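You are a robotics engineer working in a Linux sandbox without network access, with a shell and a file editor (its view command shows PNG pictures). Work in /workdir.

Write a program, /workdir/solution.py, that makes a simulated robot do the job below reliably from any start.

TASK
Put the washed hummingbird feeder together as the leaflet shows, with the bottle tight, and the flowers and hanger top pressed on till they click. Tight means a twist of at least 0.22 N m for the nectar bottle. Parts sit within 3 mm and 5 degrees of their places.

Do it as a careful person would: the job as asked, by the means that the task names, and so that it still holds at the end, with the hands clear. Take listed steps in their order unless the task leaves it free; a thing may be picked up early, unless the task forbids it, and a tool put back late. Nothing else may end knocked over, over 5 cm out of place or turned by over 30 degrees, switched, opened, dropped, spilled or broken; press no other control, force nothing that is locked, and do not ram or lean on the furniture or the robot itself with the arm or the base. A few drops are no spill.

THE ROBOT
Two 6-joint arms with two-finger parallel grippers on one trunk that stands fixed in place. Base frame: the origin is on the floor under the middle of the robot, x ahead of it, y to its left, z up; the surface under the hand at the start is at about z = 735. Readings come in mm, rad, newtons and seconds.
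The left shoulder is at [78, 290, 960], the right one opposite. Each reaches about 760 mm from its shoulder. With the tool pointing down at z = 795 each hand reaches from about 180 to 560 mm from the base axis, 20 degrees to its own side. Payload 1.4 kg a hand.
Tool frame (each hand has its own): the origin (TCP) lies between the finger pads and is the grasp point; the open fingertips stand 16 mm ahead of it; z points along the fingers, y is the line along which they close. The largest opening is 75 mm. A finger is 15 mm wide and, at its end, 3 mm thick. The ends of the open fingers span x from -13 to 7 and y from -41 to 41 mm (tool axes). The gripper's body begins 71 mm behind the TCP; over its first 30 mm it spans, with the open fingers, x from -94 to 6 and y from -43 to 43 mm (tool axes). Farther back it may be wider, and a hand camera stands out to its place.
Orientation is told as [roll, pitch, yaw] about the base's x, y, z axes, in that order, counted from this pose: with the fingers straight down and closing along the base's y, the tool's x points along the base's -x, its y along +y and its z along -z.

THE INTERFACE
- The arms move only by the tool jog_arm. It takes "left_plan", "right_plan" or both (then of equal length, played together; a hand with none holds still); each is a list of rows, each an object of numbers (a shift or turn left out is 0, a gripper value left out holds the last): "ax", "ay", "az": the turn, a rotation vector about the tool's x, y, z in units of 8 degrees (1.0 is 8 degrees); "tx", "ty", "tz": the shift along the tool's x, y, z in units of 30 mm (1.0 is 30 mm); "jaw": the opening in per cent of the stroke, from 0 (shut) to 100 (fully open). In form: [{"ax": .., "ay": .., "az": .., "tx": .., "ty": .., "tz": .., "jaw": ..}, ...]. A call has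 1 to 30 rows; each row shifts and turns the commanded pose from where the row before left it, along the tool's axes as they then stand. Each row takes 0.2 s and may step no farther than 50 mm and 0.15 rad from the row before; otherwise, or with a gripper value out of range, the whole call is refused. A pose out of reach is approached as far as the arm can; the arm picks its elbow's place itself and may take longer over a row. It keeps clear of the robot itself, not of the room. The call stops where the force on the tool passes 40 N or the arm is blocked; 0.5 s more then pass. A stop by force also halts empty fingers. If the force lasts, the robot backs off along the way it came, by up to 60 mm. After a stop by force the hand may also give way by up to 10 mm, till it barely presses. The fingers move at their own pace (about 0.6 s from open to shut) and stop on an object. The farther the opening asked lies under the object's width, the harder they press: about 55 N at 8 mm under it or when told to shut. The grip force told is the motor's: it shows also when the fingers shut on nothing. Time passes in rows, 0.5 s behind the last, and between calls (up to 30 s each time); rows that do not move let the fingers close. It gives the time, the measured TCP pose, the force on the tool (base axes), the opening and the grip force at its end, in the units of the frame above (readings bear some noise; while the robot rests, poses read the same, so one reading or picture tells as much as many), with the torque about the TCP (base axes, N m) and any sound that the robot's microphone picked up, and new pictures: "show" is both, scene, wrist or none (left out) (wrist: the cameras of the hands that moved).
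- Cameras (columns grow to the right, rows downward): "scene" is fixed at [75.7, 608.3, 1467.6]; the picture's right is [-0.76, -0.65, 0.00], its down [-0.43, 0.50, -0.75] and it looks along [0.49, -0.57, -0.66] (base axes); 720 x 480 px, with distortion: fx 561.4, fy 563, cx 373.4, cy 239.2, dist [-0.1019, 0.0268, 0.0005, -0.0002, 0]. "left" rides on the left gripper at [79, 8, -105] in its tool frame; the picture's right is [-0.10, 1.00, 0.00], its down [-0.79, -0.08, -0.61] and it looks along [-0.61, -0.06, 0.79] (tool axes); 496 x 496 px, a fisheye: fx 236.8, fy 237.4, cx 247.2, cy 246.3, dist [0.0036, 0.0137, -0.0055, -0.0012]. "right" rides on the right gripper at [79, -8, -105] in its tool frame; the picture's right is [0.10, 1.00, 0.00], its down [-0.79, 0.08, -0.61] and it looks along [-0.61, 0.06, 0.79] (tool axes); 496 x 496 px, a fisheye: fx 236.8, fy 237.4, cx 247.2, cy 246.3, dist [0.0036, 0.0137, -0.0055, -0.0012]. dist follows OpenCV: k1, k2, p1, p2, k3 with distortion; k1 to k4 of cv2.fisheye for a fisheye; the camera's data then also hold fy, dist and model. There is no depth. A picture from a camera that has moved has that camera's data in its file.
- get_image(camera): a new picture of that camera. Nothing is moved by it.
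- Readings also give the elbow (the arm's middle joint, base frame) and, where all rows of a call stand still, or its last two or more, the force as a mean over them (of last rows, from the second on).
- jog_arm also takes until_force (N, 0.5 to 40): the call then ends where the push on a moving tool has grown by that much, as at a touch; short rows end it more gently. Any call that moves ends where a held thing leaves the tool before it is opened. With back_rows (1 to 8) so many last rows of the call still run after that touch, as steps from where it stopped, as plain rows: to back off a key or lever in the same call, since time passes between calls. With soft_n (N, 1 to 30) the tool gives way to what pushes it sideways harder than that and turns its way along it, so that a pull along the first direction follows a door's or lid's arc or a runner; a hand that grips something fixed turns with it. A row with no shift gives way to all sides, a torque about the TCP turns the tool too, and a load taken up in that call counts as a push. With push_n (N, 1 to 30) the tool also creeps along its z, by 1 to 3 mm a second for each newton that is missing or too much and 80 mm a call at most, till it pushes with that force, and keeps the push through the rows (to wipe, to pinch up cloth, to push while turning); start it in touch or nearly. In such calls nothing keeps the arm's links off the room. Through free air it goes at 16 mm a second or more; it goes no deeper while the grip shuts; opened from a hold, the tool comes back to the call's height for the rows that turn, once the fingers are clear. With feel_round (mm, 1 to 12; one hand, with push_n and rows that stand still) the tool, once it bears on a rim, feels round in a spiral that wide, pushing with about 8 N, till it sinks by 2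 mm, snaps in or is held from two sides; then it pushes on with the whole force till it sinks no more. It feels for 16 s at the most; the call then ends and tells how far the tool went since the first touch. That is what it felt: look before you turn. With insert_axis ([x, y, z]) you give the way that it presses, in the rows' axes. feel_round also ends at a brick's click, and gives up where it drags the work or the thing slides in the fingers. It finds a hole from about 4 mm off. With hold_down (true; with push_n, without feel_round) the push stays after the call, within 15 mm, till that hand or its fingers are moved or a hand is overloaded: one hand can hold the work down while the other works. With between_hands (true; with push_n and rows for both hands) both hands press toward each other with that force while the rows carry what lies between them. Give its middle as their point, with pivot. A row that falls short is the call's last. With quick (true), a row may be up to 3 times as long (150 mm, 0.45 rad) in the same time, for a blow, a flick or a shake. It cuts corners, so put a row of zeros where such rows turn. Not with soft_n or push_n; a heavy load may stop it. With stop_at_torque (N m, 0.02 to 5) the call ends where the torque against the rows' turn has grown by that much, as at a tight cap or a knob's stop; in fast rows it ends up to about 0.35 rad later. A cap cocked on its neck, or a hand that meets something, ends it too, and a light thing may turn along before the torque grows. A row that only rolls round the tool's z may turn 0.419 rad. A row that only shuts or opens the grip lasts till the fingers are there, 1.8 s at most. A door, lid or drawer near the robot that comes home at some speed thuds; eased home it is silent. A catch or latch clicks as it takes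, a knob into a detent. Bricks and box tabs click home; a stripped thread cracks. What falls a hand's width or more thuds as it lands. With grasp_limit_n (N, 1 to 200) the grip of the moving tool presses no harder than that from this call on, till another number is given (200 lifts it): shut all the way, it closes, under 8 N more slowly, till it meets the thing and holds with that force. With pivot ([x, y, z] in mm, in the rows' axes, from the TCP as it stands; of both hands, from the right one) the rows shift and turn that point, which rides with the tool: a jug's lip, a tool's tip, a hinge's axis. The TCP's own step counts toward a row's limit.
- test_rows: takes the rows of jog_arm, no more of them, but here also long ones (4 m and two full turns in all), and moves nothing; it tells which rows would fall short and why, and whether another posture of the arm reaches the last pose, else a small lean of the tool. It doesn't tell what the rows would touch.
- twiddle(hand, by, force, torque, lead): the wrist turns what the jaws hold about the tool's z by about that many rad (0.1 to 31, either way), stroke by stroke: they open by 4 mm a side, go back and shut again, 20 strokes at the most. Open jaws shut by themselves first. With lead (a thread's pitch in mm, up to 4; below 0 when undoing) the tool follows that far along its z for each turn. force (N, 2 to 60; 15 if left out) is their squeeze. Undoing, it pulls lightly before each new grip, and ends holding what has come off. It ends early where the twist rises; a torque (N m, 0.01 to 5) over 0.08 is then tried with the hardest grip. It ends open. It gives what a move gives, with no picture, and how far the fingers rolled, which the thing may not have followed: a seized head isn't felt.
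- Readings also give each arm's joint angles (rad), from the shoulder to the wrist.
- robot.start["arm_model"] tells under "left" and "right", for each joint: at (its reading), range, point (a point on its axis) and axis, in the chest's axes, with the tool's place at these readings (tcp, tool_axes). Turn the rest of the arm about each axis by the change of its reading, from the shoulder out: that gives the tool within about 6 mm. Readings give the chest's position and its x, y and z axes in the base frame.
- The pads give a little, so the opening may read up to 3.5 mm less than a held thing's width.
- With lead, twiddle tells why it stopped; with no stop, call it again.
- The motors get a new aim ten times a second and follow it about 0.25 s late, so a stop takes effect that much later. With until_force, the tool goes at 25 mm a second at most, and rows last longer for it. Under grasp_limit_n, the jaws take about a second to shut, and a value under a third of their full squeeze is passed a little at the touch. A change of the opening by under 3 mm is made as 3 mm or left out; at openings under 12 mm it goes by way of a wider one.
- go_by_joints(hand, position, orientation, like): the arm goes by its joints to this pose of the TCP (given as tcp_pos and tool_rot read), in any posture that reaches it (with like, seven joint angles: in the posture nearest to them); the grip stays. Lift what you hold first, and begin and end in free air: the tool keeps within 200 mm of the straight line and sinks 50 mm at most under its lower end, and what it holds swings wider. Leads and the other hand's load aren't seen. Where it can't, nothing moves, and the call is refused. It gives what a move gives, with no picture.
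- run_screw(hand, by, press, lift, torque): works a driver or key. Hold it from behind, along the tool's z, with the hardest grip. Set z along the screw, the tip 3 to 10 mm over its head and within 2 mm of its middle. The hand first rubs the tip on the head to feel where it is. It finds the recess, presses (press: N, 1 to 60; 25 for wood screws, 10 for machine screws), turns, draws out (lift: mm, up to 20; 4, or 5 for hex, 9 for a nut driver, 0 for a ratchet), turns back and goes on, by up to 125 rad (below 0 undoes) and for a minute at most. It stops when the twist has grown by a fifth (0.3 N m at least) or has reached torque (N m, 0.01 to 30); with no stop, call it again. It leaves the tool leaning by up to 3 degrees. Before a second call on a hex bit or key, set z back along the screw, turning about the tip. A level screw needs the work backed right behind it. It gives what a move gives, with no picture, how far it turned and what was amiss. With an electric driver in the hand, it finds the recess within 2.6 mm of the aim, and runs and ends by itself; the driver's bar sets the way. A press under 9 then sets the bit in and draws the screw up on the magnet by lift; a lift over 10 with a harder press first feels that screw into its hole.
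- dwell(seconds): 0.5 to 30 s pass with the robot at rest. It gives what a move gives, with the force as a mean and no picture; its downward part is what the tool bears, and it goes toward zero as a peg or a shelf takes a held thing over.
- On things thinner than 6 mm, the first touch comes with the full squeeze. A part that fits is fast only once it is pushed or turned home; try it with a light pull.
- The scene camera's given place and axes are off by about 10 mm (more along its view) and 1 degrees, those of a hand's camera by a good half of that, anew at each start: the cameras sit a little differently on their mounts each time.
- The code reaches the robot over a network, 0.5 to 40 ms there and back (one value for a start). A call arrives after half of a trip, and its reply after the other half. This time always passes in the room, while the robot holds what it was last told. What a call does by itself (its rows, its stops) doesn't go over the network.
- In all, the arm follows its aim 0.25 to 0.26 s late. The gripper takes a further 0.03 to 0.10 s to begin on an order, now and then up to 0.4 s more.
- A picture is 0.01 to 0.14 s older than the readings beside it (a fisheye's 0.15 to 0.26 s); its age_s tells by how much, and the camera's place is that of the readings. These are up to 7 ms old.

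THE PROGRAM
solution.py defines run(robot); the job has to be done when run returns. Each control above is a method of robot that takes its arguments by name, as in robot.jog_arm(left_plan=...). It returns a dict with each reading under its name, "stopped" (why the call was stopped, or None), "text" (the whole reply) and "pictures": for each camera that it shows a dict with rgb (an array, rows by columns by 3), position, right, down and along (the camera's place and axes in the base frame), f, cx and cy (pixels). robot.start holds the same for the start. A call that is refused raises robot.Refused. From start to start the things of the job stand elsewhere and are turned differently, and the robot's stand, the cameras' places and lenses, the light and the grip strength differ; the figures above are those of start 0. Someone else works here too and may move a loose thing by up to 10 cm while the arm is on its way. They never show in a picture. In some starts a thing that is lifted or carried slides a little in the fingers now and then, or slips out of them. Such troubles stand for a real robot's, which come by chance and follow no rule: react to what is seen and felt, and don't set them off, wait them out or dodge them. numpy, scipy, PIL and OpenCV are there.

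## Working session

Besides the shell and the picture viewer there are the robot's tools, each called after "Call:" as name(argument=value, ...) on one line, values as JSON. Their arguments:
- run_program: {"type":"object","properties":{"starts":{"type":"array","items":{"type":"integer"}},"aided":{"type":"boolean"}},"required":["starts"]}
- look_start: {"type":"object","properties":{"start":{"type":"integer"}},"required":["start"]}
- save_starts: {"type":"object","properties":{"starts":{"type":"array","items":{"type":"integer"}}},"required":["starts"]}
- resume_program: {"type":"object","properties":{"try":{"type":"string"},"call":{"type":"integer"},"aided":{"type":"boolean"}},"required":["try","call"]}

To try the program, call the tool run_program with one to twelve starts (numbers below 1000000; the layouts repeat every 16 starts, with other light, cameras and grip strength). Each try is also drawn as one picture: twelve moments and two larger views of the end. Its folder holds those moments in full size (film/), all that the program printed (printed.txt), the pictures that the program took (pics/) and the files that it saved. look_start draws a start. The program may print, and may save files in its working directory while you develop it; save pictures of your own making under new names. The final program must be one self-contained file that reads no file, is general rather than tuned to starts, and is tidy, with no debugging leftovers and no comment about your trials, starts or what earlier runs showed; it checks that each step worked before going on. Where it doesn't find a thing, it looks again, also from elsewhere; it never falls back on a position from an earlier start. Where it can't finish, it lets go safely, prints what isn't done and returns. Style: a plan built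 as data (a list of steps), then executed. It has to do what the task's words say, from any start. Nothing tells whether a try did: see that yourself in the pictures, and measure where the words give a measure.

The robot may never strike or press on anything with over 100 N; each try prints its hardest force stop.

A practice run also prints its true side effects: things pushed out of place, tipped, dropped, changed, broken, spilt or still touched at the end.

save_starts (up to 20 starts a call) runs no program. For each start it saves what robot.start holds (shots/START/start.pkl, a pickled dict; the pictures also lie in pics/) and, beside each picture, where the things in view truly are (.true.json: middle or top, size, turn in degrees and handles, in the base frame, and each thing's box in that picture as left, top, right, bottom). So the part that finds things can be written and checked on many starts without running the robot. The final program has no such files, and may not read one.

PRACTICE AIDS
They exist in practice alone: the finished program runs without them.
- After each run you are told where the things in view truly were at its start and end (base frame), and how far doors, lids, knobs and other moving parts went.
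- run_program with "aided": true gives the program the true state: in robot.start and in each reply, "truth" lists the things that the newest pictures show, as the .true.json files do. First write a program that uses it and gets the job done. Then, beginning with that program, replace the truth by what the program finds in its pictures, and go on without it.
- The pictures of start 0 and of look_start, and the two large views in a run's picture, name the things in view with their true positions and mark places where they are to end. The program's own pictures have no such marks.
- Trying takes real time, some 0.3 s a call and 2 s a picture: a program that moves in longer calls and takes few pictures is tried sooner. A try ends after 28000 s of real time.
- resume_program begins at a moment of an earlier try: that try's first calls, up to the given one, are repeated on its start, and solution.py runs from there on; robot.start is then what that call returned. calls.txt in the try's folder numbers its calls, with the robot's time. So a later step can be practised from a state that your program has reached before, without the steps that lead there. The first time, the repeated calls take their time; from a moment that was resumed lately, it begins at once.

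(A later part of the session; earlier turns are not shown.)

View /workdir/runs/002_start1/pics/000_scene.png

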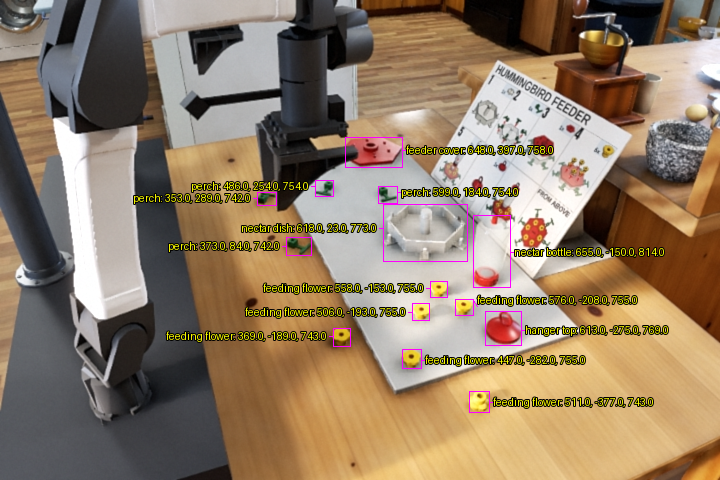

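```bash
cd /workdir; mkdir -p tmp; cat > tmp/mont.py <<'E'
import pickle, numpy as np, cv2, json
ims=[]
for i in range(16):
    s=pickle.load(open(f'shots/{i}/start.pkl','rb'))
    im=s['pictures']['scene']['rgb'].copy()
    cv2.putText(im,str(i),(5,30),0,1,(255,255,0),2)
    ims.append(im)
    p=s['pictures']['scene']
    print(i,p['position'],p['f'],s['left_tcp_pos'],s['right_tcp_pos'], s['pictures']['left']['f'], s['pictures']['left']['cx'])
for k in range(4):
    m=np.vstack([np.hstack(ims[4*k:4*k+2]),np.hstack(ims[4*k+2:4*k+4])])
    cv2.imwrite(f'tmp/m{k}.png',m[...,::-1])
for i in range(16):
    d=json.load(open(f'shots/{i}/pics/000_scene.true.json'))
    print('start',i,len(d['things']))
    for t in d['things']:
        print('   ',t['name'],t['centre'],t['size'],t['yaw'],t['tilt'],t['foot_top_z'])
E
python3 tmp/mont.py
```

```text
0 [  75.7  608.3 1467.6] 561.4 [298.2, 145.0, 968.0] [252.6, -475.5, 966.3] 236.8 247.2
1 [ 181.8 -805.7 1398.2] 566.8 [268.3, 453.4, 1007.3] [292.8, -160.6, 1022.5] 236.8 247.2
2 [ 113.2 -911.5 1683.9] 604.6 [298.4, 152.8, 968.5] [298.2, -145.2, 997.0] 236.8 247.2
3 [ -46.4 -916.8 1682. ] 604.6 [292.4, 417.5, 965.7] [323.7, -225.9, 966.8] 236.8 247.2
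4 [ 285.7  770.1 1594.7] 534.3 [304.2, 139.2, 968.1] [265.2, -457.3, 1020.0] 236.8 247.2
5 [  21.8 1007.3 1554.8] 604.6 [320.1, 93.4, 967.4] [255.3, -472.0, 968.5] 236.8 247.2
6 [ 318.7 -720.6 1440.8] 456.2 [303.8, 136.2, 968.3] [306.8, -129.2, 967.3] 236.8 247.2
7 [ 245.8  691.2 1573.2] 492.8 [321.3, 92.2, 966.6] [298.1, -151.6, 966.9] 236.8 247.2
8 [ -19.4  944.  1625.8] 604.6 [306.3, 129.6, 999.2] [302.4, -141.1, 966.8] 236.8 247.2
9 [ 142.1 -684.9 1479.3] 510.5 [323.9, 84.0, 968.6] [345.3, -191.5, 966.5] 236.8 247.2
10 [  36.1  855.1 1498.3] 571.5 [360.7, 221.8, 967.0] [286.4, -421.9, 963.0] 236.8 247.2
11 [ 109.4  629.8 1385.9] 511.6 [305.6, 132.9, 968.2] [342.4, -197.4, 967.5] 236.8 247.2
12 [ -16.4  914.2 1743.4] 604.6 [301.2, 146.4, 968.3] [271.6, -454.5, 966.6] 236.8 247.2
13 [  54.3  909.9 1787.1] 604.6 [308.8, 125.2, 968.2] [310.6, -121.2, 968.0] 236.8 247.2
14 [  64.5 -535.7 1976.4] 604.6 [247.2, 480.4, 990.9] [313.0, -114.8, 966.8] 236.8 247.2
15 [ -35.1 -581.1 1906.9] 604.6 [321.2, 96.3, 966.5] [299.8, -147.1, 966.7] 236.8 247.2
start 0 16
    nectar dish [613.0, -9.0, 773.0] [180.0, 164.0, 53.0] 98.0 0 [747.0, 800.0]
    feeder cover [640.0, 235.0, 758.0] [138.0, 159.0, 22.0] -90.0 0 [747.0, 769.0]
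    perch [518.0, 305.0, 754.0] [40.0, 38.0, 15.0] 180.0 0 [747.0, 762.0]
    perch [366.0, 256.0, 742.0] [40.0, 38.0, 15.0] -111.0 0 [735.0, 750.0]
    perch [577.0, 127.0, 754.0] [40.0, 38.0, 15.0] -78.0 0 [747.0, 762.0]
    perch [431.0, 265.0, 754.0] [40.0, 38.0, 15.0] -18.0 0 [747.0, 762.0]
    perch [498.0, 375.0, 747.0] [40.0, 38.0, 15.0] -30.0 20 [731.0, 762.0]
    perch [353.0, -66.0, 742.0] [40.0, 38.0, 15.0] 100.0 0 [735.0, 750.0]
    feeding flower [515.0, -201.0, 755.0] [28.0, 29.0, 16.0] -163.0 0 [747.0, 763.0]
    feeding flower [477.0, -289.0, 755.0] [28.0, 29.0, 16.0] 21.0 0 [747.0, 763.0]
    feeding flower [498.0, -393.0, 743.0] [28.0, 29.0, 16.0] 173.0 0 [735.0, 751.0]
    feeding flower [601.0, -395.0, 743.0] [28.0, 29.0, 16.0] 34.0 0 [735.0, 751.0]
    feeding flower [391.0, -262.0, 743.0] [28.0, 29.0, 16.0] -143.0 0 [735.0, 752.0]
    feeding flower [517.0, -337.0, 755.0] [28.0, 29.0, 16.0] -179.0 0 [747.0, 763.0]
    nectar bottle [655.0, -200.0, 814.0] [54.0, 54.0, 134.0] -90.0 0 [747.0, 881.0]
    hanger top [602.0, -273.0, 769.0] [54.0, 54.0, 43.0] -9.0 0 [747.0, 790.0]
start 1 16
    nectar dish [618.0, 23.0, 773.0] [180.0, 164.0, 53.0] -177.0 0 [747.0, 800.0]
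    feeder cover [648.0, 397.0, 758.0] [138.0, 159.0, 22.0] -160.0 0 [747.0, 769.0]
    perch [518.0, 355.0, 754.0] [40.0, 38.0, 15.0] 180.0 0 [747.0, 762.0]
    perch [353.0, 289.0, 742.0] [40.0, 38.0, 15.0] 50.0 0 [735.0, 750.0]
    perch [599.0, 184.0, 754.0] [40.0, 38.0, 15.0] -84.0 0 [747.0, 762.0]
    perch [445.0, 342.0, 754.0] [40.0, 38.0, 15.0] 98.0 0 [747.0, 762.0]
    perch [486.0, 254.0, 754.0] [40.0, 38.0, 15.0] -132.0 0 [747.0, 762.0]
    perch [373.0, 84.0, 742.0] [40.0, 38.0, 15.0] -49.0 0 [735.0, 750.0]
    feeding flower [558.0, -153.0, 755.0] [28.0, 29.0, 16.0] -58.0 0 [747.0, 763.0]
    feeding flower [447.0, -282.0, 755.0] [28.0, 29.0, 16.0] 13.0 0 [747.0, 763.0]
    feeding flower [576.0, -208.0, 755.0] [28.0, 29.0, 16.0] 80.0 0 [747.0, 763.0]
    feeding flower [511.0, -377.0, 743.0] [28.0, 29.0, 16.0] 40.0 180 [735.0, 751.0]
    feeding flower [506.0, -193.0, 755.0] [28.0, 29.0, 16.0] 175.0 0 [747.0, 763.0]
    feeding flower [369.0, -189.0, 743.0] [28.0, 29.0, 16.0] -149.0 0 [735.0, 751.0]
    nectar bottle [655.0, -150.0, 814.0] [54.0, 54.0, 134.0] -90.0 0 [747.0, 881.0]
    hanger top [613.0, -275.0, 769.0] [54.0, 54.0, 43.0] -72.0 0 [747.0, 790.0]
start 2 16
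    nectar dish [637.0, 108.0, 773.0] [180.0, 164.0, 53.0] 89.0 0 [747.0, 800.0]
    feeder cover [640.0, 285.0, 758.0] [138.0, 159.0, 22.0] -90.0 0 [747.0, 769.0]
    perch [509.0, 328.0, 754.0] [40.0, 38.0, 15.0] 166.0 0 [747.0, 762.0]
    perch [592.0, 416.0, 747.0] [40.0, 38.0, 15.0] 11.0 20 [731.0, 762.0]
    perch [481.0, 162.0, 754.0] [40.0, 38.0, 15.0] 80.0 0 [747.0, 762.0]
    perch [431.0, 381.0, 754.0] [40.0, 38.0, 15.0] 89.0 0 [747.0, 762.0]
    perch [389.0, 315.0, 747.0] [40.0, 38.0, 15.0] -90.0 22 [731.0, 763.0]
    perch [377.0, 227.0, 742.0] [40.0, 38.0, 15.0] -160.0 0 [735.0, 750.0]
    feeding flower [500.0, -82.0, 755.0] [28.0, 29.0, 16.0] -121.0 0 [747.0, 763.0]
    feeding flower [394.0, -201.0, 744.0] [28.0, 29.0, 16.0] -140.0 7 [733.0, 755.0]
    feeding flower [536.0, -302.0, 755.0] [28.0, 29.0, 16.0] 20.0 0 [747.0, 763.0]
    feeding flower [433.0, -352.0, 743.0] [28.0, 29.0, 16.0] -143.0 0 [735.0, 751.0]
    feeding flower [548.0, -221.0, 755.0] [28.0, 29.0, 16.0] -18.0 0 [747.0, 763.0]
    feeding flower [418.0, -303.0, 755.0] [28.0, 29.0, 16.0] -1.0 0 [747.0, 763.0]
    nectar bottle [631.0, -115.0, 774.0] [54.0, 54.0, 134.0] 108.0 90 [747.0, 801.0]
    hanger top [634.0, -330.0, 766.0] [54.0, 54.0, 43.0] -168.0 24 [733.0, 800.0]
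start 3 16
    nectar dish [600.0, -60.0, 773.0] [180.0, 164.0, 53.0] -90.0 0 [747.0, 800.0]
    feeder cover [640.0, 185.0, 758.0] [138.0, 159.0, 22.0] -90.0 0 [747.0, 769.0]
    perch [514.0, 255.0, 754.0] [40.0, 38.0, 15.0] -141.0 0 [747.0, 762.0]
    perch [573.0, 328.0, 742.0] [40.0, 38.0, 15.0] 71.0 0 [735.0, 750.0]
    perch [529.0, 63.0, 754.0] [40.0, 38.0, 15.0] 179.0 0 [747.0, 762.0]
    perch [432.0, 242.0, 754.0] [40.0, 38.0, 15.0] -107.0 0 [747.0, 762.0]
    perch [451.0, 139.0, 754.0] [40.0, 38.0, 15.0] -107.0 0 [747.0, 762.0]
    perch [444.0, 69.0, 754.0] [40.0, 38.0, 15.0] -120.0 0 [747.0, 762.0]
    feeding flower [505.0, -210.0, 755.0] [28.0, 29.0, 16.0] -53.0 0 [747.0, 763.0]
    feeding flower [500.0, -326.0, 755.0] [28.0, 29.0, 16.0] 136.0 0 [747.0, 763.0]
    feeding flower [388.0, -330.0, 743.0] [28.0, 29.0, 16.0] -174.0 0 [735.0, 751.0]
    feeding flower [551.0, -327.0, 755.0] [28.0, 29.0, 16.0] -9.0 0 [747.0, 763.0]
    feeding flower [505.0, -471.0, 743.0] [28.0, 29.0, 16.0] 78.0 180 [735.0, 751.0]
    feeding flower [575.0, -417.0, 755.0] [28.0, 29.0, 16.0] -85.0 0 [747.0, 763.0]
    nectar bottle [585.0, -198.0, 774.0] [54.0, 54.0, 134.0] -97.0 89 [746.0, 803.0]
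    hanger top [672.0, -443.0, 763.0] [54.0, 54.0, 43.0] 167.0 15 [734.0, 793.0]
start 4 16
    nectar dish [634.0, 47.0, 773.0] [180.0, 164.0, 53.0] 4.0 0 [747.0, 800.0]
    feeder cover [640.0, 413.0, 758.0] [138.0, 159.0, 22.0] -167.0 0 [747.0, 769.0]
    perch [519.0, 411.0, 754.0] [40.0, 38.0, 15.0] 76.0 0 [747.0, 762.0]
    perch [452.0, 331.0, 754.0] [40.0, 38.0, 15.0] 80.0 0 [747.0, 762.0]
    perch [546.0, 219.0, 754.0] [40.0, 38.0, 15.0] 157.0 0 [747.0, 762.0]
    perch [459.0, 420.0, 754.0] [40.0, 38.0, 15.0] 162.0 0 [747.0, 762.0]
    perch [386.0, 327.0, 742.0] [40.0, 38.0, 15.0] 118.0 0 [735.0, 750.0]
    perch [397.0, -34.0, 749.0] [40.0, 38.0, 15.0] 87.0 20 [735.0, 763.0]
    feeding flower [481.0, -33.0, 755.0] [28.0, 29.0, 16.0] 2.0 0 [747.0, 763.0]
    feeding flower [365.0, -245.0, 743.0] [28.0, 29.0, 16.0] -152.0 0 [735.0, 751.0]
    feeding flower [573.0, -298.0, 743.0] [28.0, 29.0, 16.0] -95.0 0 [735.0, 751.0]
    feeding flower [752.0, -182.0, 743.0] [28.0, 29.0, 16.0] 145.0 0 [735.0, 751.0]
    feeding flower [423.0, -295.0, 743.0] [28.0, 29.0, 16.0] 68.0 0 [735.0, 751.0]
    feeding flower [520.0, -291.0, 743.0] [28.0, 29.0, 16.0] 153.0 0 [735.0, 751.0]
    nectar bottle [700.0, -109.0, 774.0] [54.0, 54.0, 134.0] -83.0 90 [747.0, 801.0]
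    hanger top [606.0, -127.0, 769.0] [54.0, 54.0, 43.0] -35.0 0 [747.0, 790.0]
start 5 16
    nectar dish [600.0, 40.0, 773.0] [180.0, 164.0, 53.0] -90.0 0 [747.0, 800.0]
    feeder cover [640.0, 285.0, 758.0] [138.0, 159.0, 22.0] -90.0 0 [747.0, 769.0]
    perch [518.0, 355.0, 754.0] [40.0, 38.0, 15.0] 180.0 0 [747.0, 762.0]
    perch [368.0, 299.0, 742.0] [40.0, 38.0, 15.0] 10.0 0 [735.0, 750.0]
    perch [518.0, 205.0, 754.0] [40.0, 38.0, 15.0] -180.0 0 [747.0, 762.0]
    perch [454.0, 379.0, 754.0] [40.0, 38.0, 15.0] -59.0 0 [747.0, 762.0]
    perch [433.0, 259.0, 754.0] [40.0, 38.0, 15.0] -174.0 0 [747.0, 762.0]
    perch [374.0, 3.0, 742.0] [40.0, 38.0, 15.0] 46.0 0 [735.0, 750.0]
    feeding flower [538.0, -100.0, 755.0] [28.0, 29.0, 16.0] -100.0 0 [747.0, 763.0]
    feeding flower [484.0, -209.0, 755.0] [28.0, 29.0, 16.0] -56.0 0 [747.0, 763.0]
    feeding flower [548.0, -254.0, 755.0] [28.0, 29.0, 16.0] 139.0 0 [747.0, 763.0]
    feeding flower [409.0, -170.0, 755.0] [28.0, 29.0, 16.0] -56.0 0 [747.0, 763.0]
    feeding flower [373.0, -239.0, 743.0] [28.0, 29.0, 16.0] -148.0 0 [735.0, 751.0]
    feeding flower [612.0, -348.0, 743.0] [28.0, 29.0, 16.0] -150.0 0 [735.0, 751.0]
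    nectar bottle [701.0, -148.0, 774.0] [54.0, 54.0, 134.0] -139.0 90 [747.0, 801.0]
    hanger top [678.0, -337.0, 764.0] [54.0, 54.0, 43.0] -65.0 18 [733.0, 796.0]
start 6 16
    nectar dish [608.0, 10.0, 773.0] [180.0, 164.0, 53.0] 3.0 0 [747.0, 800.0]
    feeder cover [640.0, 285.0, 758.0] [138.0, 159.0, 22.0] -90.0 0 [747.0, 769.0]
    perch [514.0, 350.0, 754.0] [40.0, 38.0, 15.0] -99.0 0 [747.0, 762.0]
    perch [649.0, 395.0, 754.0] [40.0, 38.0, 15.0] 113.0 0 [747.0, 762.0]
    perch [512.0, 206.0, 754.0] [40.0, 38.0, 15.0] -7.0 0 [747.0, 762.0]
    perch [446.0, 355.0, 754.0] [40.0, 38.0, 15.0] -180.0 0 [747.0, 762.0]
    perch [375.0, 318.0, 742.0] [40.0, 38.0, 15.0] 61.0 0 [735.0, 750.0]
    perch [362.0, 37.0, 742.0] [40.0, 38.0, 15.0] 151.0 0 [735.0, 750.0]
    feeding flower [538.0, -130.0, 755.0] [28.0, 29.0, 16.0] -99.0 0 [747.0, 763.0]
    feeding flower [373.0, -187.0, 743.0] [28.0, 29.0, 16.0] -49.0 180 [735.0, 751.0]
    feeding flower [502.0, -290.0, 755.0] [28.0, 29.0, 16.0] -91.0 0 [747.0, 763.0]
    feeding flower [479.0, -194.0, 755.0] [28.0, 29.0, 16.0] -154.0 0 [747.0, 763.0]
    feeding flower [349.0, -261.0, 743.0] [28.0, 29.0, 16.0] -69.0 180 [735.0, 751.0]
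    feeding flower [416.0, -353.0, 743.0] [28.0, 29.0, 16.0] 93.0 0 [735.0, 751.0]
    nectar bottle [680.0, -142.0, 774.0] [54.0, 54.0, 134.0] 144.0 90 [747.0, 801.0]
    hanger top [687.0, -265.0, 769.0] [54.0, 54.0, 43.0] 26.0 0 [747.0, 790.0]
start 7 16
    nectar dish [600.0, -10.0, 773.0] [180.0, 164.0, 53.0] -90.0 0 [747.0, 800.0]
    feeder cover [681.0, 318.0, 757.0] [138.0, 159.0, 22.0] 12.0 6 [735.0, 780.0]
    perch [448.0, 255.0, 754.0] [40.0, 38.0, 15.0] 88.0 0 [747.0, 762.0]
    perch [357.0, 326.0, 742.0] [40.0, 38.0, 15.0] 165.0 0 [735.0, 750.0]
    perch [518.0, 155.0, 754.0] [40.0, 38.0, 15.0] 180.0 0 [747.0, 762.0]
    perch [449.0, 315.0, 754.0] [40.0, 38.0, 15.0] -93.0 0 [747.0, 762.0]
    perch [547.0, 368.0, 749.0] [40.0, 38.0, 15.0] 135.0 20 [735.0, 763.0]
    perch [388.0, 130.0, 749.0] [40.0, 38.0, 15.0] -178.0 20 [735.0, 763.0]
    feeding flower [461.0, -107.0, 755.0] [28.0, 29.0, 16.0] 5.0 0 [747.0, 763.0]
    feeding flower [388.0, -349.0, 743.0] [28.0, 29.0, 16.0] -102.0 0 [735.0, 751.0]
    feeding flower [350.0, -264.0, 743.0] [28.0, 29.0, 16.0] -101.0 0 [735.0, 751.0]
    feeding flower [779.0, -284.0, 743.0] [28.0, 29.0, 16.0] -138.0 180 [735.0, 751.0]
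    feeding flower [544.0, -380.0, 746.0] [28.0, 29.0, 16.0] 94.0 65 [730.0, 762.0]
    feeding flower [696.0, -396.0, 743.0] [28.0, 29.0, 16.0] 127.0 0 [735.0, 751.0]
    nectar bottle [596.0, -190.0, 774.0] [54.0, 54.0, 134.0] 90.0 90 [747.0, 801.0]
    hanger top [612.0, -308.0, 769.0] [54.0, 54.0, 43.0] -162.0 0 [747.0, 790.0]
start 8 16
    nectar dish [600.0, 40.0, 773.0] [180.0, 164.0, 53.0] -90.0 0 [747.0, 800.0]
    feeder cover [640.0, 285.0, 758.0] [138.0, 159.0, 22.0] -90.0 0 [747.0, 769.0]
    perch [518.0, 355.0, 754.0] [40.0, 38.0, 15.0] 180.0 0 [747.0, 762.0]
    perch [387.0, 274.0, 749.0] [40.0, 38.0, 15.0] -86.0 90 [724.0, 773.0]
    perch [508.0, 175.0, 754.0] [40.0, 38.0, 15.0] -150.0 0 [747.0, 762.0]
    perch [444.0, 357.0, 754.0] [40.0, 38.0, 15.0] -120.0 0 [747.0, 762.0]
    perch [429.0, 428.0, 742.0] [40.0, 38.0, 15.0] -44.0 0 [735.0, 750.0]
    perch [393.0, 80.0, 751.0] [40.0, 38.0, 15.0] 131.0 19 [735.0, 767.0]
    feeding flower [501.0, -116.0, 755.0] [28.0, 29.0, 16.0] -172.0 0 [747.0, 763.0]
    feeding flower [448.0, -209.0, 755.0] [28.0, 29.0, 16.0] -83.0 0 [747.0, 763.0]
    feeding flower [580.0, -192.0, 755.0] [28.0, 29.0, 16.0] -96.0 0 [747.0, 763.0]
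    feeding flower [721.0, -229.0, 755.0] [28.0, 29.0, 16.0] -84.0 0 [747.0, 763.0]
    feeding flower [489.0, -349.0, 743.0] [28.0, 29.0, 16.0] 173.0 0 [735.0, 751.0]
    feeding flower [406.0, -313.0, 755.0] [28.0, 29.0, 16.0] 143.0 0 [747.0, 764.0]
    nectar bottle [658.0, -95.0, 774.0] [54.0, 54.0, 134.0] -64.0 90 [747.0, 801.0]
    hanger top [596.0, -329.0, 767.0] [54.0, 54.0, 43.0] -146.0 26 [731.0, 802.0]
start 9 16
    nectar dish [600.0, -10.0, 773.0] [180.0, 164.0, 53.0] -90.0 0 [747.0, 800.0]
    feeder cover [640.0, 235.0, 758.0] [138.0, 159.0, 22.0] -90.0 0 [747.0, 769.0]
    perch [518.0, 305.0, 754.0] [40.0, 38.0, 15.0] 180.0 0 [747.0, 762.0]
    perch [349.0, 221.0, 742.0] [40.0, 38.0, 15.0] -91.0 0 [735.0, 750.0]
    perch [491.0, 176.0, 754.0] [40.0, 38.0, 15.0] 83.0 0 [747.0, 762.0]
    perch [446.0, 305.0, 754.0] [40.0, 38.0, 15.0] 180.0 0 [747.0, 762.0]
    perch [537.0, 396.0, 742.0] [40.0, 38.0, 15.0] 52.0 0 [735.0, 750.0]
    perch [387.0, -127.0, 747.0] [40.0, 38.0, 15.0] 90.0 21 [731.0, 762.0]
    feeding flower [522.0, -137.0, 755.0] [28.0, 29.0, 16.0] 24.0 0 [747.0, 763.0]
    feeding flower [578.0, -415.0, 743.0] [28.0, 29.0, 16.0] -112.0 180 [735.0, 751.0]
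    feeding flower [419.0, -405.0, 743.0] [28.0, 29.0, 16.0] 132.0 0 [735.0, 751.0]
    feeding flower [489.0, -413.0, 743.0] [28.0, 29.0, 16.0] -126.0 0 [735.0, 751.0]
    feeding flower [407.0, -294.0, 755.0] [28.0, 29.0, 16.0] 70.0 0 [747.0, 763.0]
    feeding flower [713.0, -233.0, 755.0] [28.0, 29.0, 16.0] 162.0 0 [747.0, 763.0]
    nectar bottle [619.0, -212.0, 774.0] [54.0, 54.0, 134.0] -46.0 90 [747.0, 801.0]
    hanger top [697.0, -334.0, 769.0] [54.0, 54.0, 43.0] 112.0 0 [747.0, 790.0]
start 10 16
    nectar dish [600.0, 140.0, 773.0] [180.0, 164.0, 53.0] -90.0 0 [747.0, 800.0]
    feeder cover [655.0, 474.0, 758.0] [138.0, 159.0, 22.0] 111.0 0 [747.0, 769.0]
    perch [518.0, 455.0, 754.0] [40.0, 38.0, 15.0] 180.0 0 [747.0, 762.0]
    perch [357.0, 488.0, 742.0] [40.0, 38.0, 15.0] -20.0 0 [735.0, 750.0]
    perch [487.0, 265.0, 754.0] [40.0, 38.0, 15.0] -166.0 0 [747.0, 762.0]
    perch [446.0, 455.0, 754.0] [40.0, 38.0, 15.0] 180.0 0 [747.0, 762.0]
    perch [378.0, 375.0, 747.0] [40.0, 38.0, 15.0] -51.0 20 [731.0, 762.0]
    perch [388.0, 303.0, 749.0] [40.0, 38.0, 15.0] 160.0 21 [735.0, 763.0]
    feeding flower [462.0, 2.0, 755.0] [28.0, 29.0, 16.0] -98.0 0 [747.0, 763.0]
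    feeding flower [368.0, -74.0, 743.0] [28.0, 29.0, 16.0] 45.0 0 [735.0, 751.0]
    feeding flower [519.0, -89.0, 755.0] [28.0, 29.0, 16.0] -174.0 0 [747.0, 763.0]
    feeding flower [505.0, -257.0, 743.0] [28.0, 29.0, 16.0] -162.0 0 [735.0, 751.0]
    feeding flower [389.0, -269.0, 743.0] [28.0, 29.0, 16.0] 65.0 180 [735.0, 751.0]
    feeding flower [369.0, -143.0, 743.0] [28.0, 29.0, 16.0] 109.0 0 [735.0, 751.0]
    nectar bottle [592.0, -11.0, 774.0] [54.0, 54.0, 134.0] -23.0 90 [747.0, 801.0]
    hanger top [686.0, -212.0, 769.0] [54.0, 54.0, 43.0] 172.0 0 [747.0, 790.0]
start 11 16
    nectar dish [624.0, -41.0, 773.0] [180.0, 164.0, 53.0] -173.0 0 [747.0, 800.0]
    feeder cover [640.0, 235.0, 758.0] [138.0, 159.0, 22.0] -90.0 0 [747.0, 769.0]
    perch [518.0, 305.0, 754.0] [40.0, 38.0, 15.0] 180.0 0 [747.0, 762.0]
    perch [564.0, 368.0, 748.0] [40.0, 38.0, 15.0] -141.0 20 [732.0, 765.0]
    perch [590.0, 124.0, 754.0] [40.0, 38.0, 15.0] -96.0 0 [747.0, 762.0]
    perch [446.0, 305.0, 754.0] [40.0, 38.0, 15.0] 180.0 0 [747.0, 762.0]
    perch [383.0, 303.0, 748.0] [40.0, 38.0, 15.0] -26.0 17 [734.0, 763.0]
    perch [401.0, -139.0, 754.0] [40.0, 38.0, 15.0] 29.0 36 [732.0, 775.0]
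    feeding flower [569.0, -169.0, 755.0] [28.0, 29.0, 16.0] -88.0 0 [747.0, 763.0]
    feeding flower [546.0, -418.0, 743.0] [28.0, 29.0, 16.0] -151.0 0 [735.0, 751.0]
    feeding flower [389.0, -238.0, 743.0] [28.0, 29.0, 16.0] 123.0 0 [735.0, 751.0]
    feeding flower [451.0, 99.0, 755.0] [28.0, 29.0, 16.0] -5.0 0 [747.0, 763.0]
    feeding flower [517.0, -226.0, 755.0] [28.0, 29.0, 16.0] -143.0 0 [747.0, 763.0]
    feeding flower [358.0, -305.0, 743.0] [28.0, 29.0, 16.0] -78.0 0 [735.0, 751.0]
    nectar bottle [587.0, -316.0, 774.0] [54.0, 54.0, 134.0] 166.0 90 [747.0, 801.0]
    hanger top [684.0, -295.0, 769.0] [54.0, 54.0, 43.0] -139.0 0 [747.0, 790.0]
start 12 16
    nectar dish [597.0, 52.0, 773.0] [180.0, 164.0, 53.0] -170.0 0 [747.0, 800.0]
    feeder cover [640.0, 335.0, 758.0] [138.0, 159.0, 22.0] -90.0 0 [747.0, 769.0]
    perch [491.0, 377.0, 754.0] [40.0, 38.0, 15.0] -176.0 0 [747.0, 762.0]
    perch [528.0, 474.0, 742.0] [40.0, 38.0, 15.0] 148.0 0 [735.0, 750.0]
    perch [536.0, 222.0, 754.0] [40.0, 38.0, 15.0] 157.0 0 [747.0, 762.0]
    perch [421.0, 425.0, 754.0] [40.0, 38.0, 15.0] -1.0 0 [747.0, 762.0]
    perch [486.0, 321.0, 754.0] [40.0, 38.0, 15.0] -168.0 0 [747.0, 762.0]
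    perch [386.0, 213.0, 749.0] [40.0, 38.0, 15.0] -26.0 18 [734.0, 764.0]
    feeding flower [565.0, -81.0, 755.0] [28.0, 29.0, 16.0] 19.0 0 [747.0, 763.0]
    feeding flower [433.0, -286.0, 743.0] [28.0, 29.0, 16.0] -44.0 0 [735.0, 751.0]
    feeding flower [546.0, -282.0, 744.0] [28.0, 29.0, 16.0] -162.0 3 [735.0, 753.0]
    feeding flower [465.0, -177.0, 755.0] [28.0, 29.0, 16.0] 174.0 0 [747.0, 763.0]
    feeding flower [464.0, -225.0, 755.0] [28.0, 29.0, 16.0] 180.0 0 [747.0, 763.0]
    feeding flower [370.0, -193.0, 743.0] [28.0, 29.0, 16.0] 88.0 0 [735.0, 751.0]
    nectar bottle [685.0, -91.0, 774.0] [54.0, 54.0, 134.0] 28.0 90 [747.0, 801.0]
    hanger top [692.0, -188.0, 769.0] [54.0, 54.0, 43.0] -42.0 0 [747.0, 790.0]
start 13 16
    nectar dish [646.0, 109.0, 773.0] [180.0, 164.0, 53.0] -89.0 0 [747.0, 800.0]
    feeder cover [639.0, 397.0, 758.0] [138.0, 159.0, 22.0] -168.0 0 [747.0, 769.0]
    perch [518.0, 405.0, 754.0] [40.0, 38.0, 15.0] -180.0 0 [747.0, 762.0]
    perch [518.0, 330.0, 754.0] [40.0, 38.0, 15.0] 180.0 0 [747.0, 762.0]
    perch [575.0, 259.0, 754.0] [40.0, 38.0, 15.0] 132.0 0 [747.0, 762.0]
    perch [455.0, 425.0, 754.0] [40.0, 38.0, 15.0] 58.0 0 [747.0, 762.0]
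    perch [358.0, 428.0, 742.0] [40.0, 38.0, 15.0] -38.0 0 [735.0, 750.0]
    perch [395.0, 163.0, 751.0] [40.0, 38.0, 15.0] 105.0 23 [735.0, 767.0]
    feeding flower [510.0, -119.0, 755.0] [28.0, 29.0, 16.0] -83.0 0 [747.0, 763.0]
    feeding flower [780.0, -211.0, 743.0] [28.0, 29.0, 16.0] -36.0 180 [735.0, 751.0]
    feeding flower [452.0, -74.0, 755.0] [28.0, 29.0, 16.0] -79.0 0 [747.0, 763.0]
    feeding flower [376.0, -163.0, 743.0] [28.0, 29.0, 16.0] -97.0 0 [735.0, 751.0]
    feeding flower [455.0, -318.0, 743.0] [28.0, 29.0, 16.0] 129.0 180 [735.0, 751.0]
    feeding flower [573.0, -300.0, 743.0] [28.0, 29.0, 16.0] 52.0 0 [735.0, 751.0]
    nectar bottle [601.0, -52.0, 774.0] [54.0, 54.0, 134.0] -158.0 90 [747.0, 801.0]
    hanger top [591.0, -223.0, 769.0] [54.0, 54.0, 43.0] 75.0 0 [747.0, 790.0]
start 14 16
    nectar dish [600.0, 90.0, 773.0] [180.0, 164.0, 53.0] -90.0 0 [747.0, 800.0]
    feeder cover [676.0, 413.0, 758.0] [138.0, 159.0, 22.0] -179.0 6 [736.0, 779.0]
    perch [502.0, 433.0, 754.0] [40.0, 38.0, 15.0] -3.0 0 [747.0, 762.0]
    perch [518.0, 330.0, 754.0] [40.0, 38.0, 15.0] -180.0 0 [747.0, 762.0]
    perch [581.0, 230.0, 754.0] [40.0, 38.0, 15.0] -166.0 0 [747.0, 762.0]
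    perch [446.0, 405.0, 754.0] [40.0, 38.0, 15.0] -180.0 0 [747.0, 762.0]
    perch [446.0, 330.0, 754.0] [40.0, 38.0, 15.0] -180.0 0 [747.0, 762.0]
    perch [358.0, 275.0, 742.0] [40.0, 38.0, 15.0] -134.0 0 [735.0, 750.0]
    feeding flower [471.0, -46.0, 755.0] [28.0, 29.0, 16.0] -16.0 0 [747.0, 763.0]
    feeding flower [394.0, -115.0, 746.0] [28.0, 29.0, 16.0] 69.0 63 [725.0, 768.0]
    feeding flower [715.0, -189.0, 755.0] [28.0, 29.0, 16.0] 79.0 0 [747.0, 763.0]
    feeding flower [388.0, -266.0, 743.0] [28.0, 29.0, 16.0] 179.0 0 [735.0, 751.0]
    feeding flower [551.0, -163.0, 755.0] [28.0, 29.0, 16.0] -176.0 0 [747.0, 763.0]
    feeding flower [530.0, -259.0, 755.0] [28.0, 29.0, 16.0] -134.0 0 [747.0, 763.0]
    nectar bottle [590.0, -96.0, 774.0] [54.0, 54.0, 134.0] 35.0 90 [747.0, 801.0]
    hanger top [635.0, -229.0, 769.0] [54.0, 54.0, 43.0] -35.0 0 [747.0, 790.0]
start 15 16
    nectar dish [600.0, 40.0, 773.0] [180.0, 164.0, 53.0] -90.0 0 [747.0, 800.0]
    feeder cover [640.0, 285.0, 758.0] [138.0, 159.0, 22.0] -90.0 0 [747.0, 769.0]
    perch [495.0, 293.0, 754.0] [40.0, 38.0, 15.0] 48.0 0 [747.0, 762.0]
    perch [369.0, 295.0, 742.0] [40.0, 38.0, 15.0] -52.0 0 [735.0, 750.0]
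    perch [521.0, 204.0, 754.0] [40.0, 38.0, 15.0] 33.0 0 [747.0, 762.0]
    perch [446.0, 355.0, 754.0] [40.0, 38.0, 15.0] -180.0 0 [747.0, 762.0]
    perch [509.0, 419.0, 749.0] [40.0, 38.0, 15.0] 80.0 19 [735.0, 762.0]
    perch [446.0, 155.0, 754.0] [40.0, 38.0, 15.0] 110.0 0 [747.0, 762.0]
    feeding flower [518.0, -144.0, 755.0] [28.0, 29.0, 16.0] -39.0 0 [747.0, 763.0]
    feeding flower [400.0, -333.0, 743.0] [28.0, 29.0, 16.0] -170.0 1 [735.0, 752.0]
    feeding flower [457.0, -96.0, 755.0] [28.0, 29.0, 16.0] -11.0 0 [747.0, 763.0]
    feeding flower [358.0, -282.0, 743.0] [28.0, 29.0, 16.0] 127.0 180 [735.0, 751.0]
    feeding flower [567.0, -374.0, 743.0] [28.0, 29.0, 16.0] 10.0 180 [735.0, 751.0]
    feeding flower [750.0, -239.0, 743.0] [28.0, 29.0, 16.0] 105.0 0 [735.0, 751.0]
    nectar bottle [609.0, -152.0, 774.0] [54.0, 54.0, 134.0] 35.0 90 [747.0, 801.0]
    hanger top [662.0, -289.0, 769.0] [54.0, 54.0, 43.0] 70.0 0 [747.0, 790.0]
```

View /workdir/tmp/m0.png

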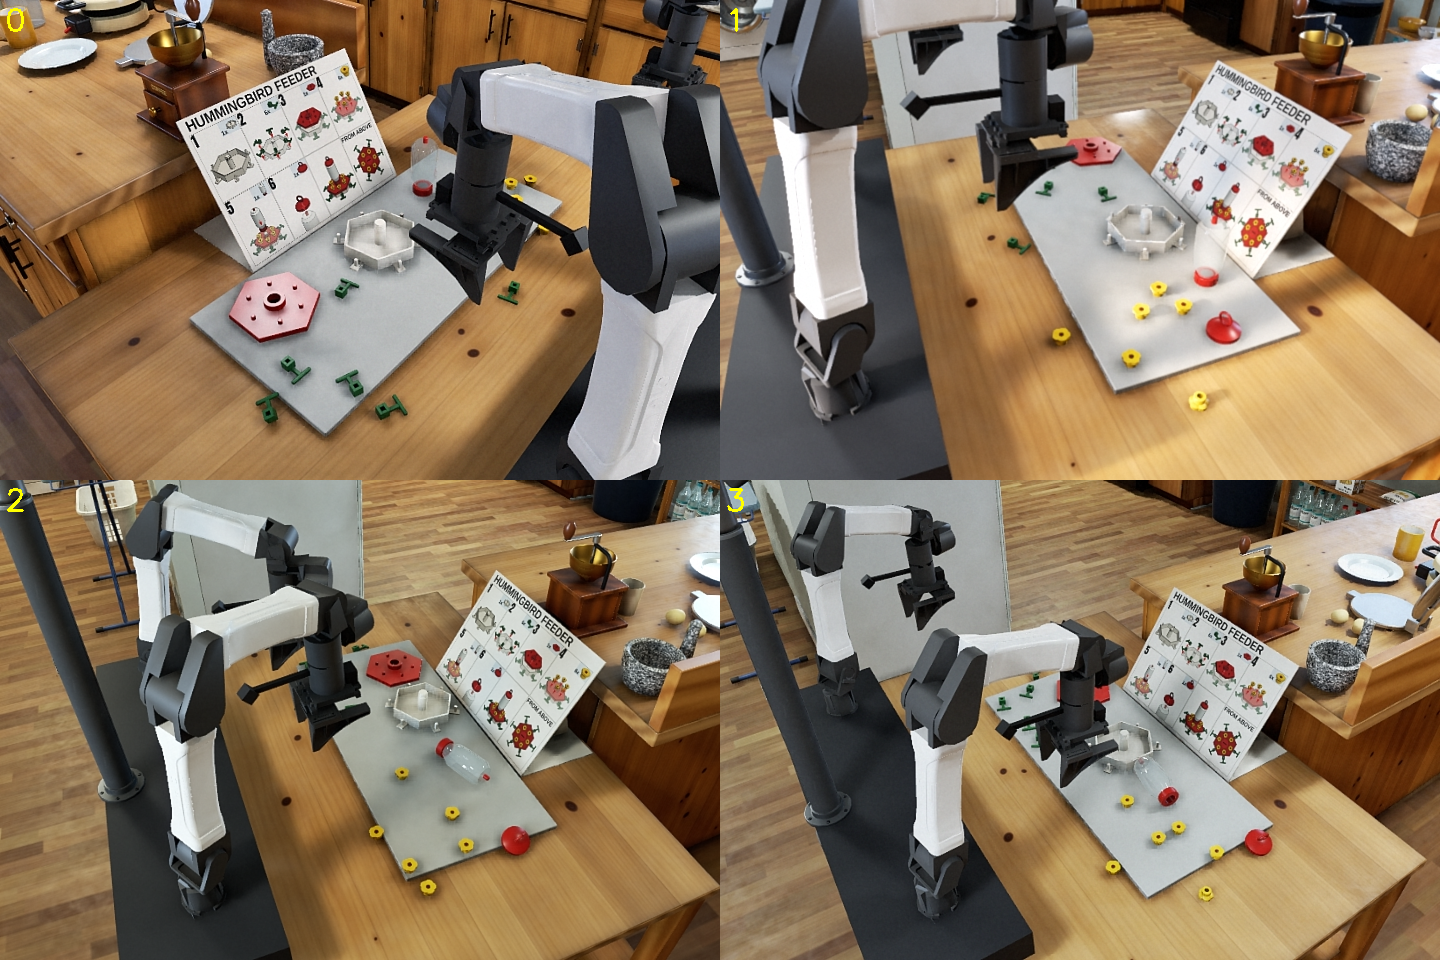

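```bash
cd /workdir; cat > tmp/leaf.py <<'E'
import pickle, numpy as np, cv2, json
s=pickle.load(open('shots/0/start.pkl','rb'))
im=s['pictures']['scene']['rgb']
src=np.float32([[176,122],[344,48],[400,174],[248,274]])
dst=np.float32([[0,0],[1200,0],[1200,900],[0,900]])
H=cv2.getPerspectiveTransform(src,dst)
cv2.imwrite('tmp/leaf.png',cv2.warpPerspective(im,H,(1200,900),flags=cv2.INTER_CUBIC)[...,::-1])
E
python3 tmp/leaf.py
```

```text
(no output)
```

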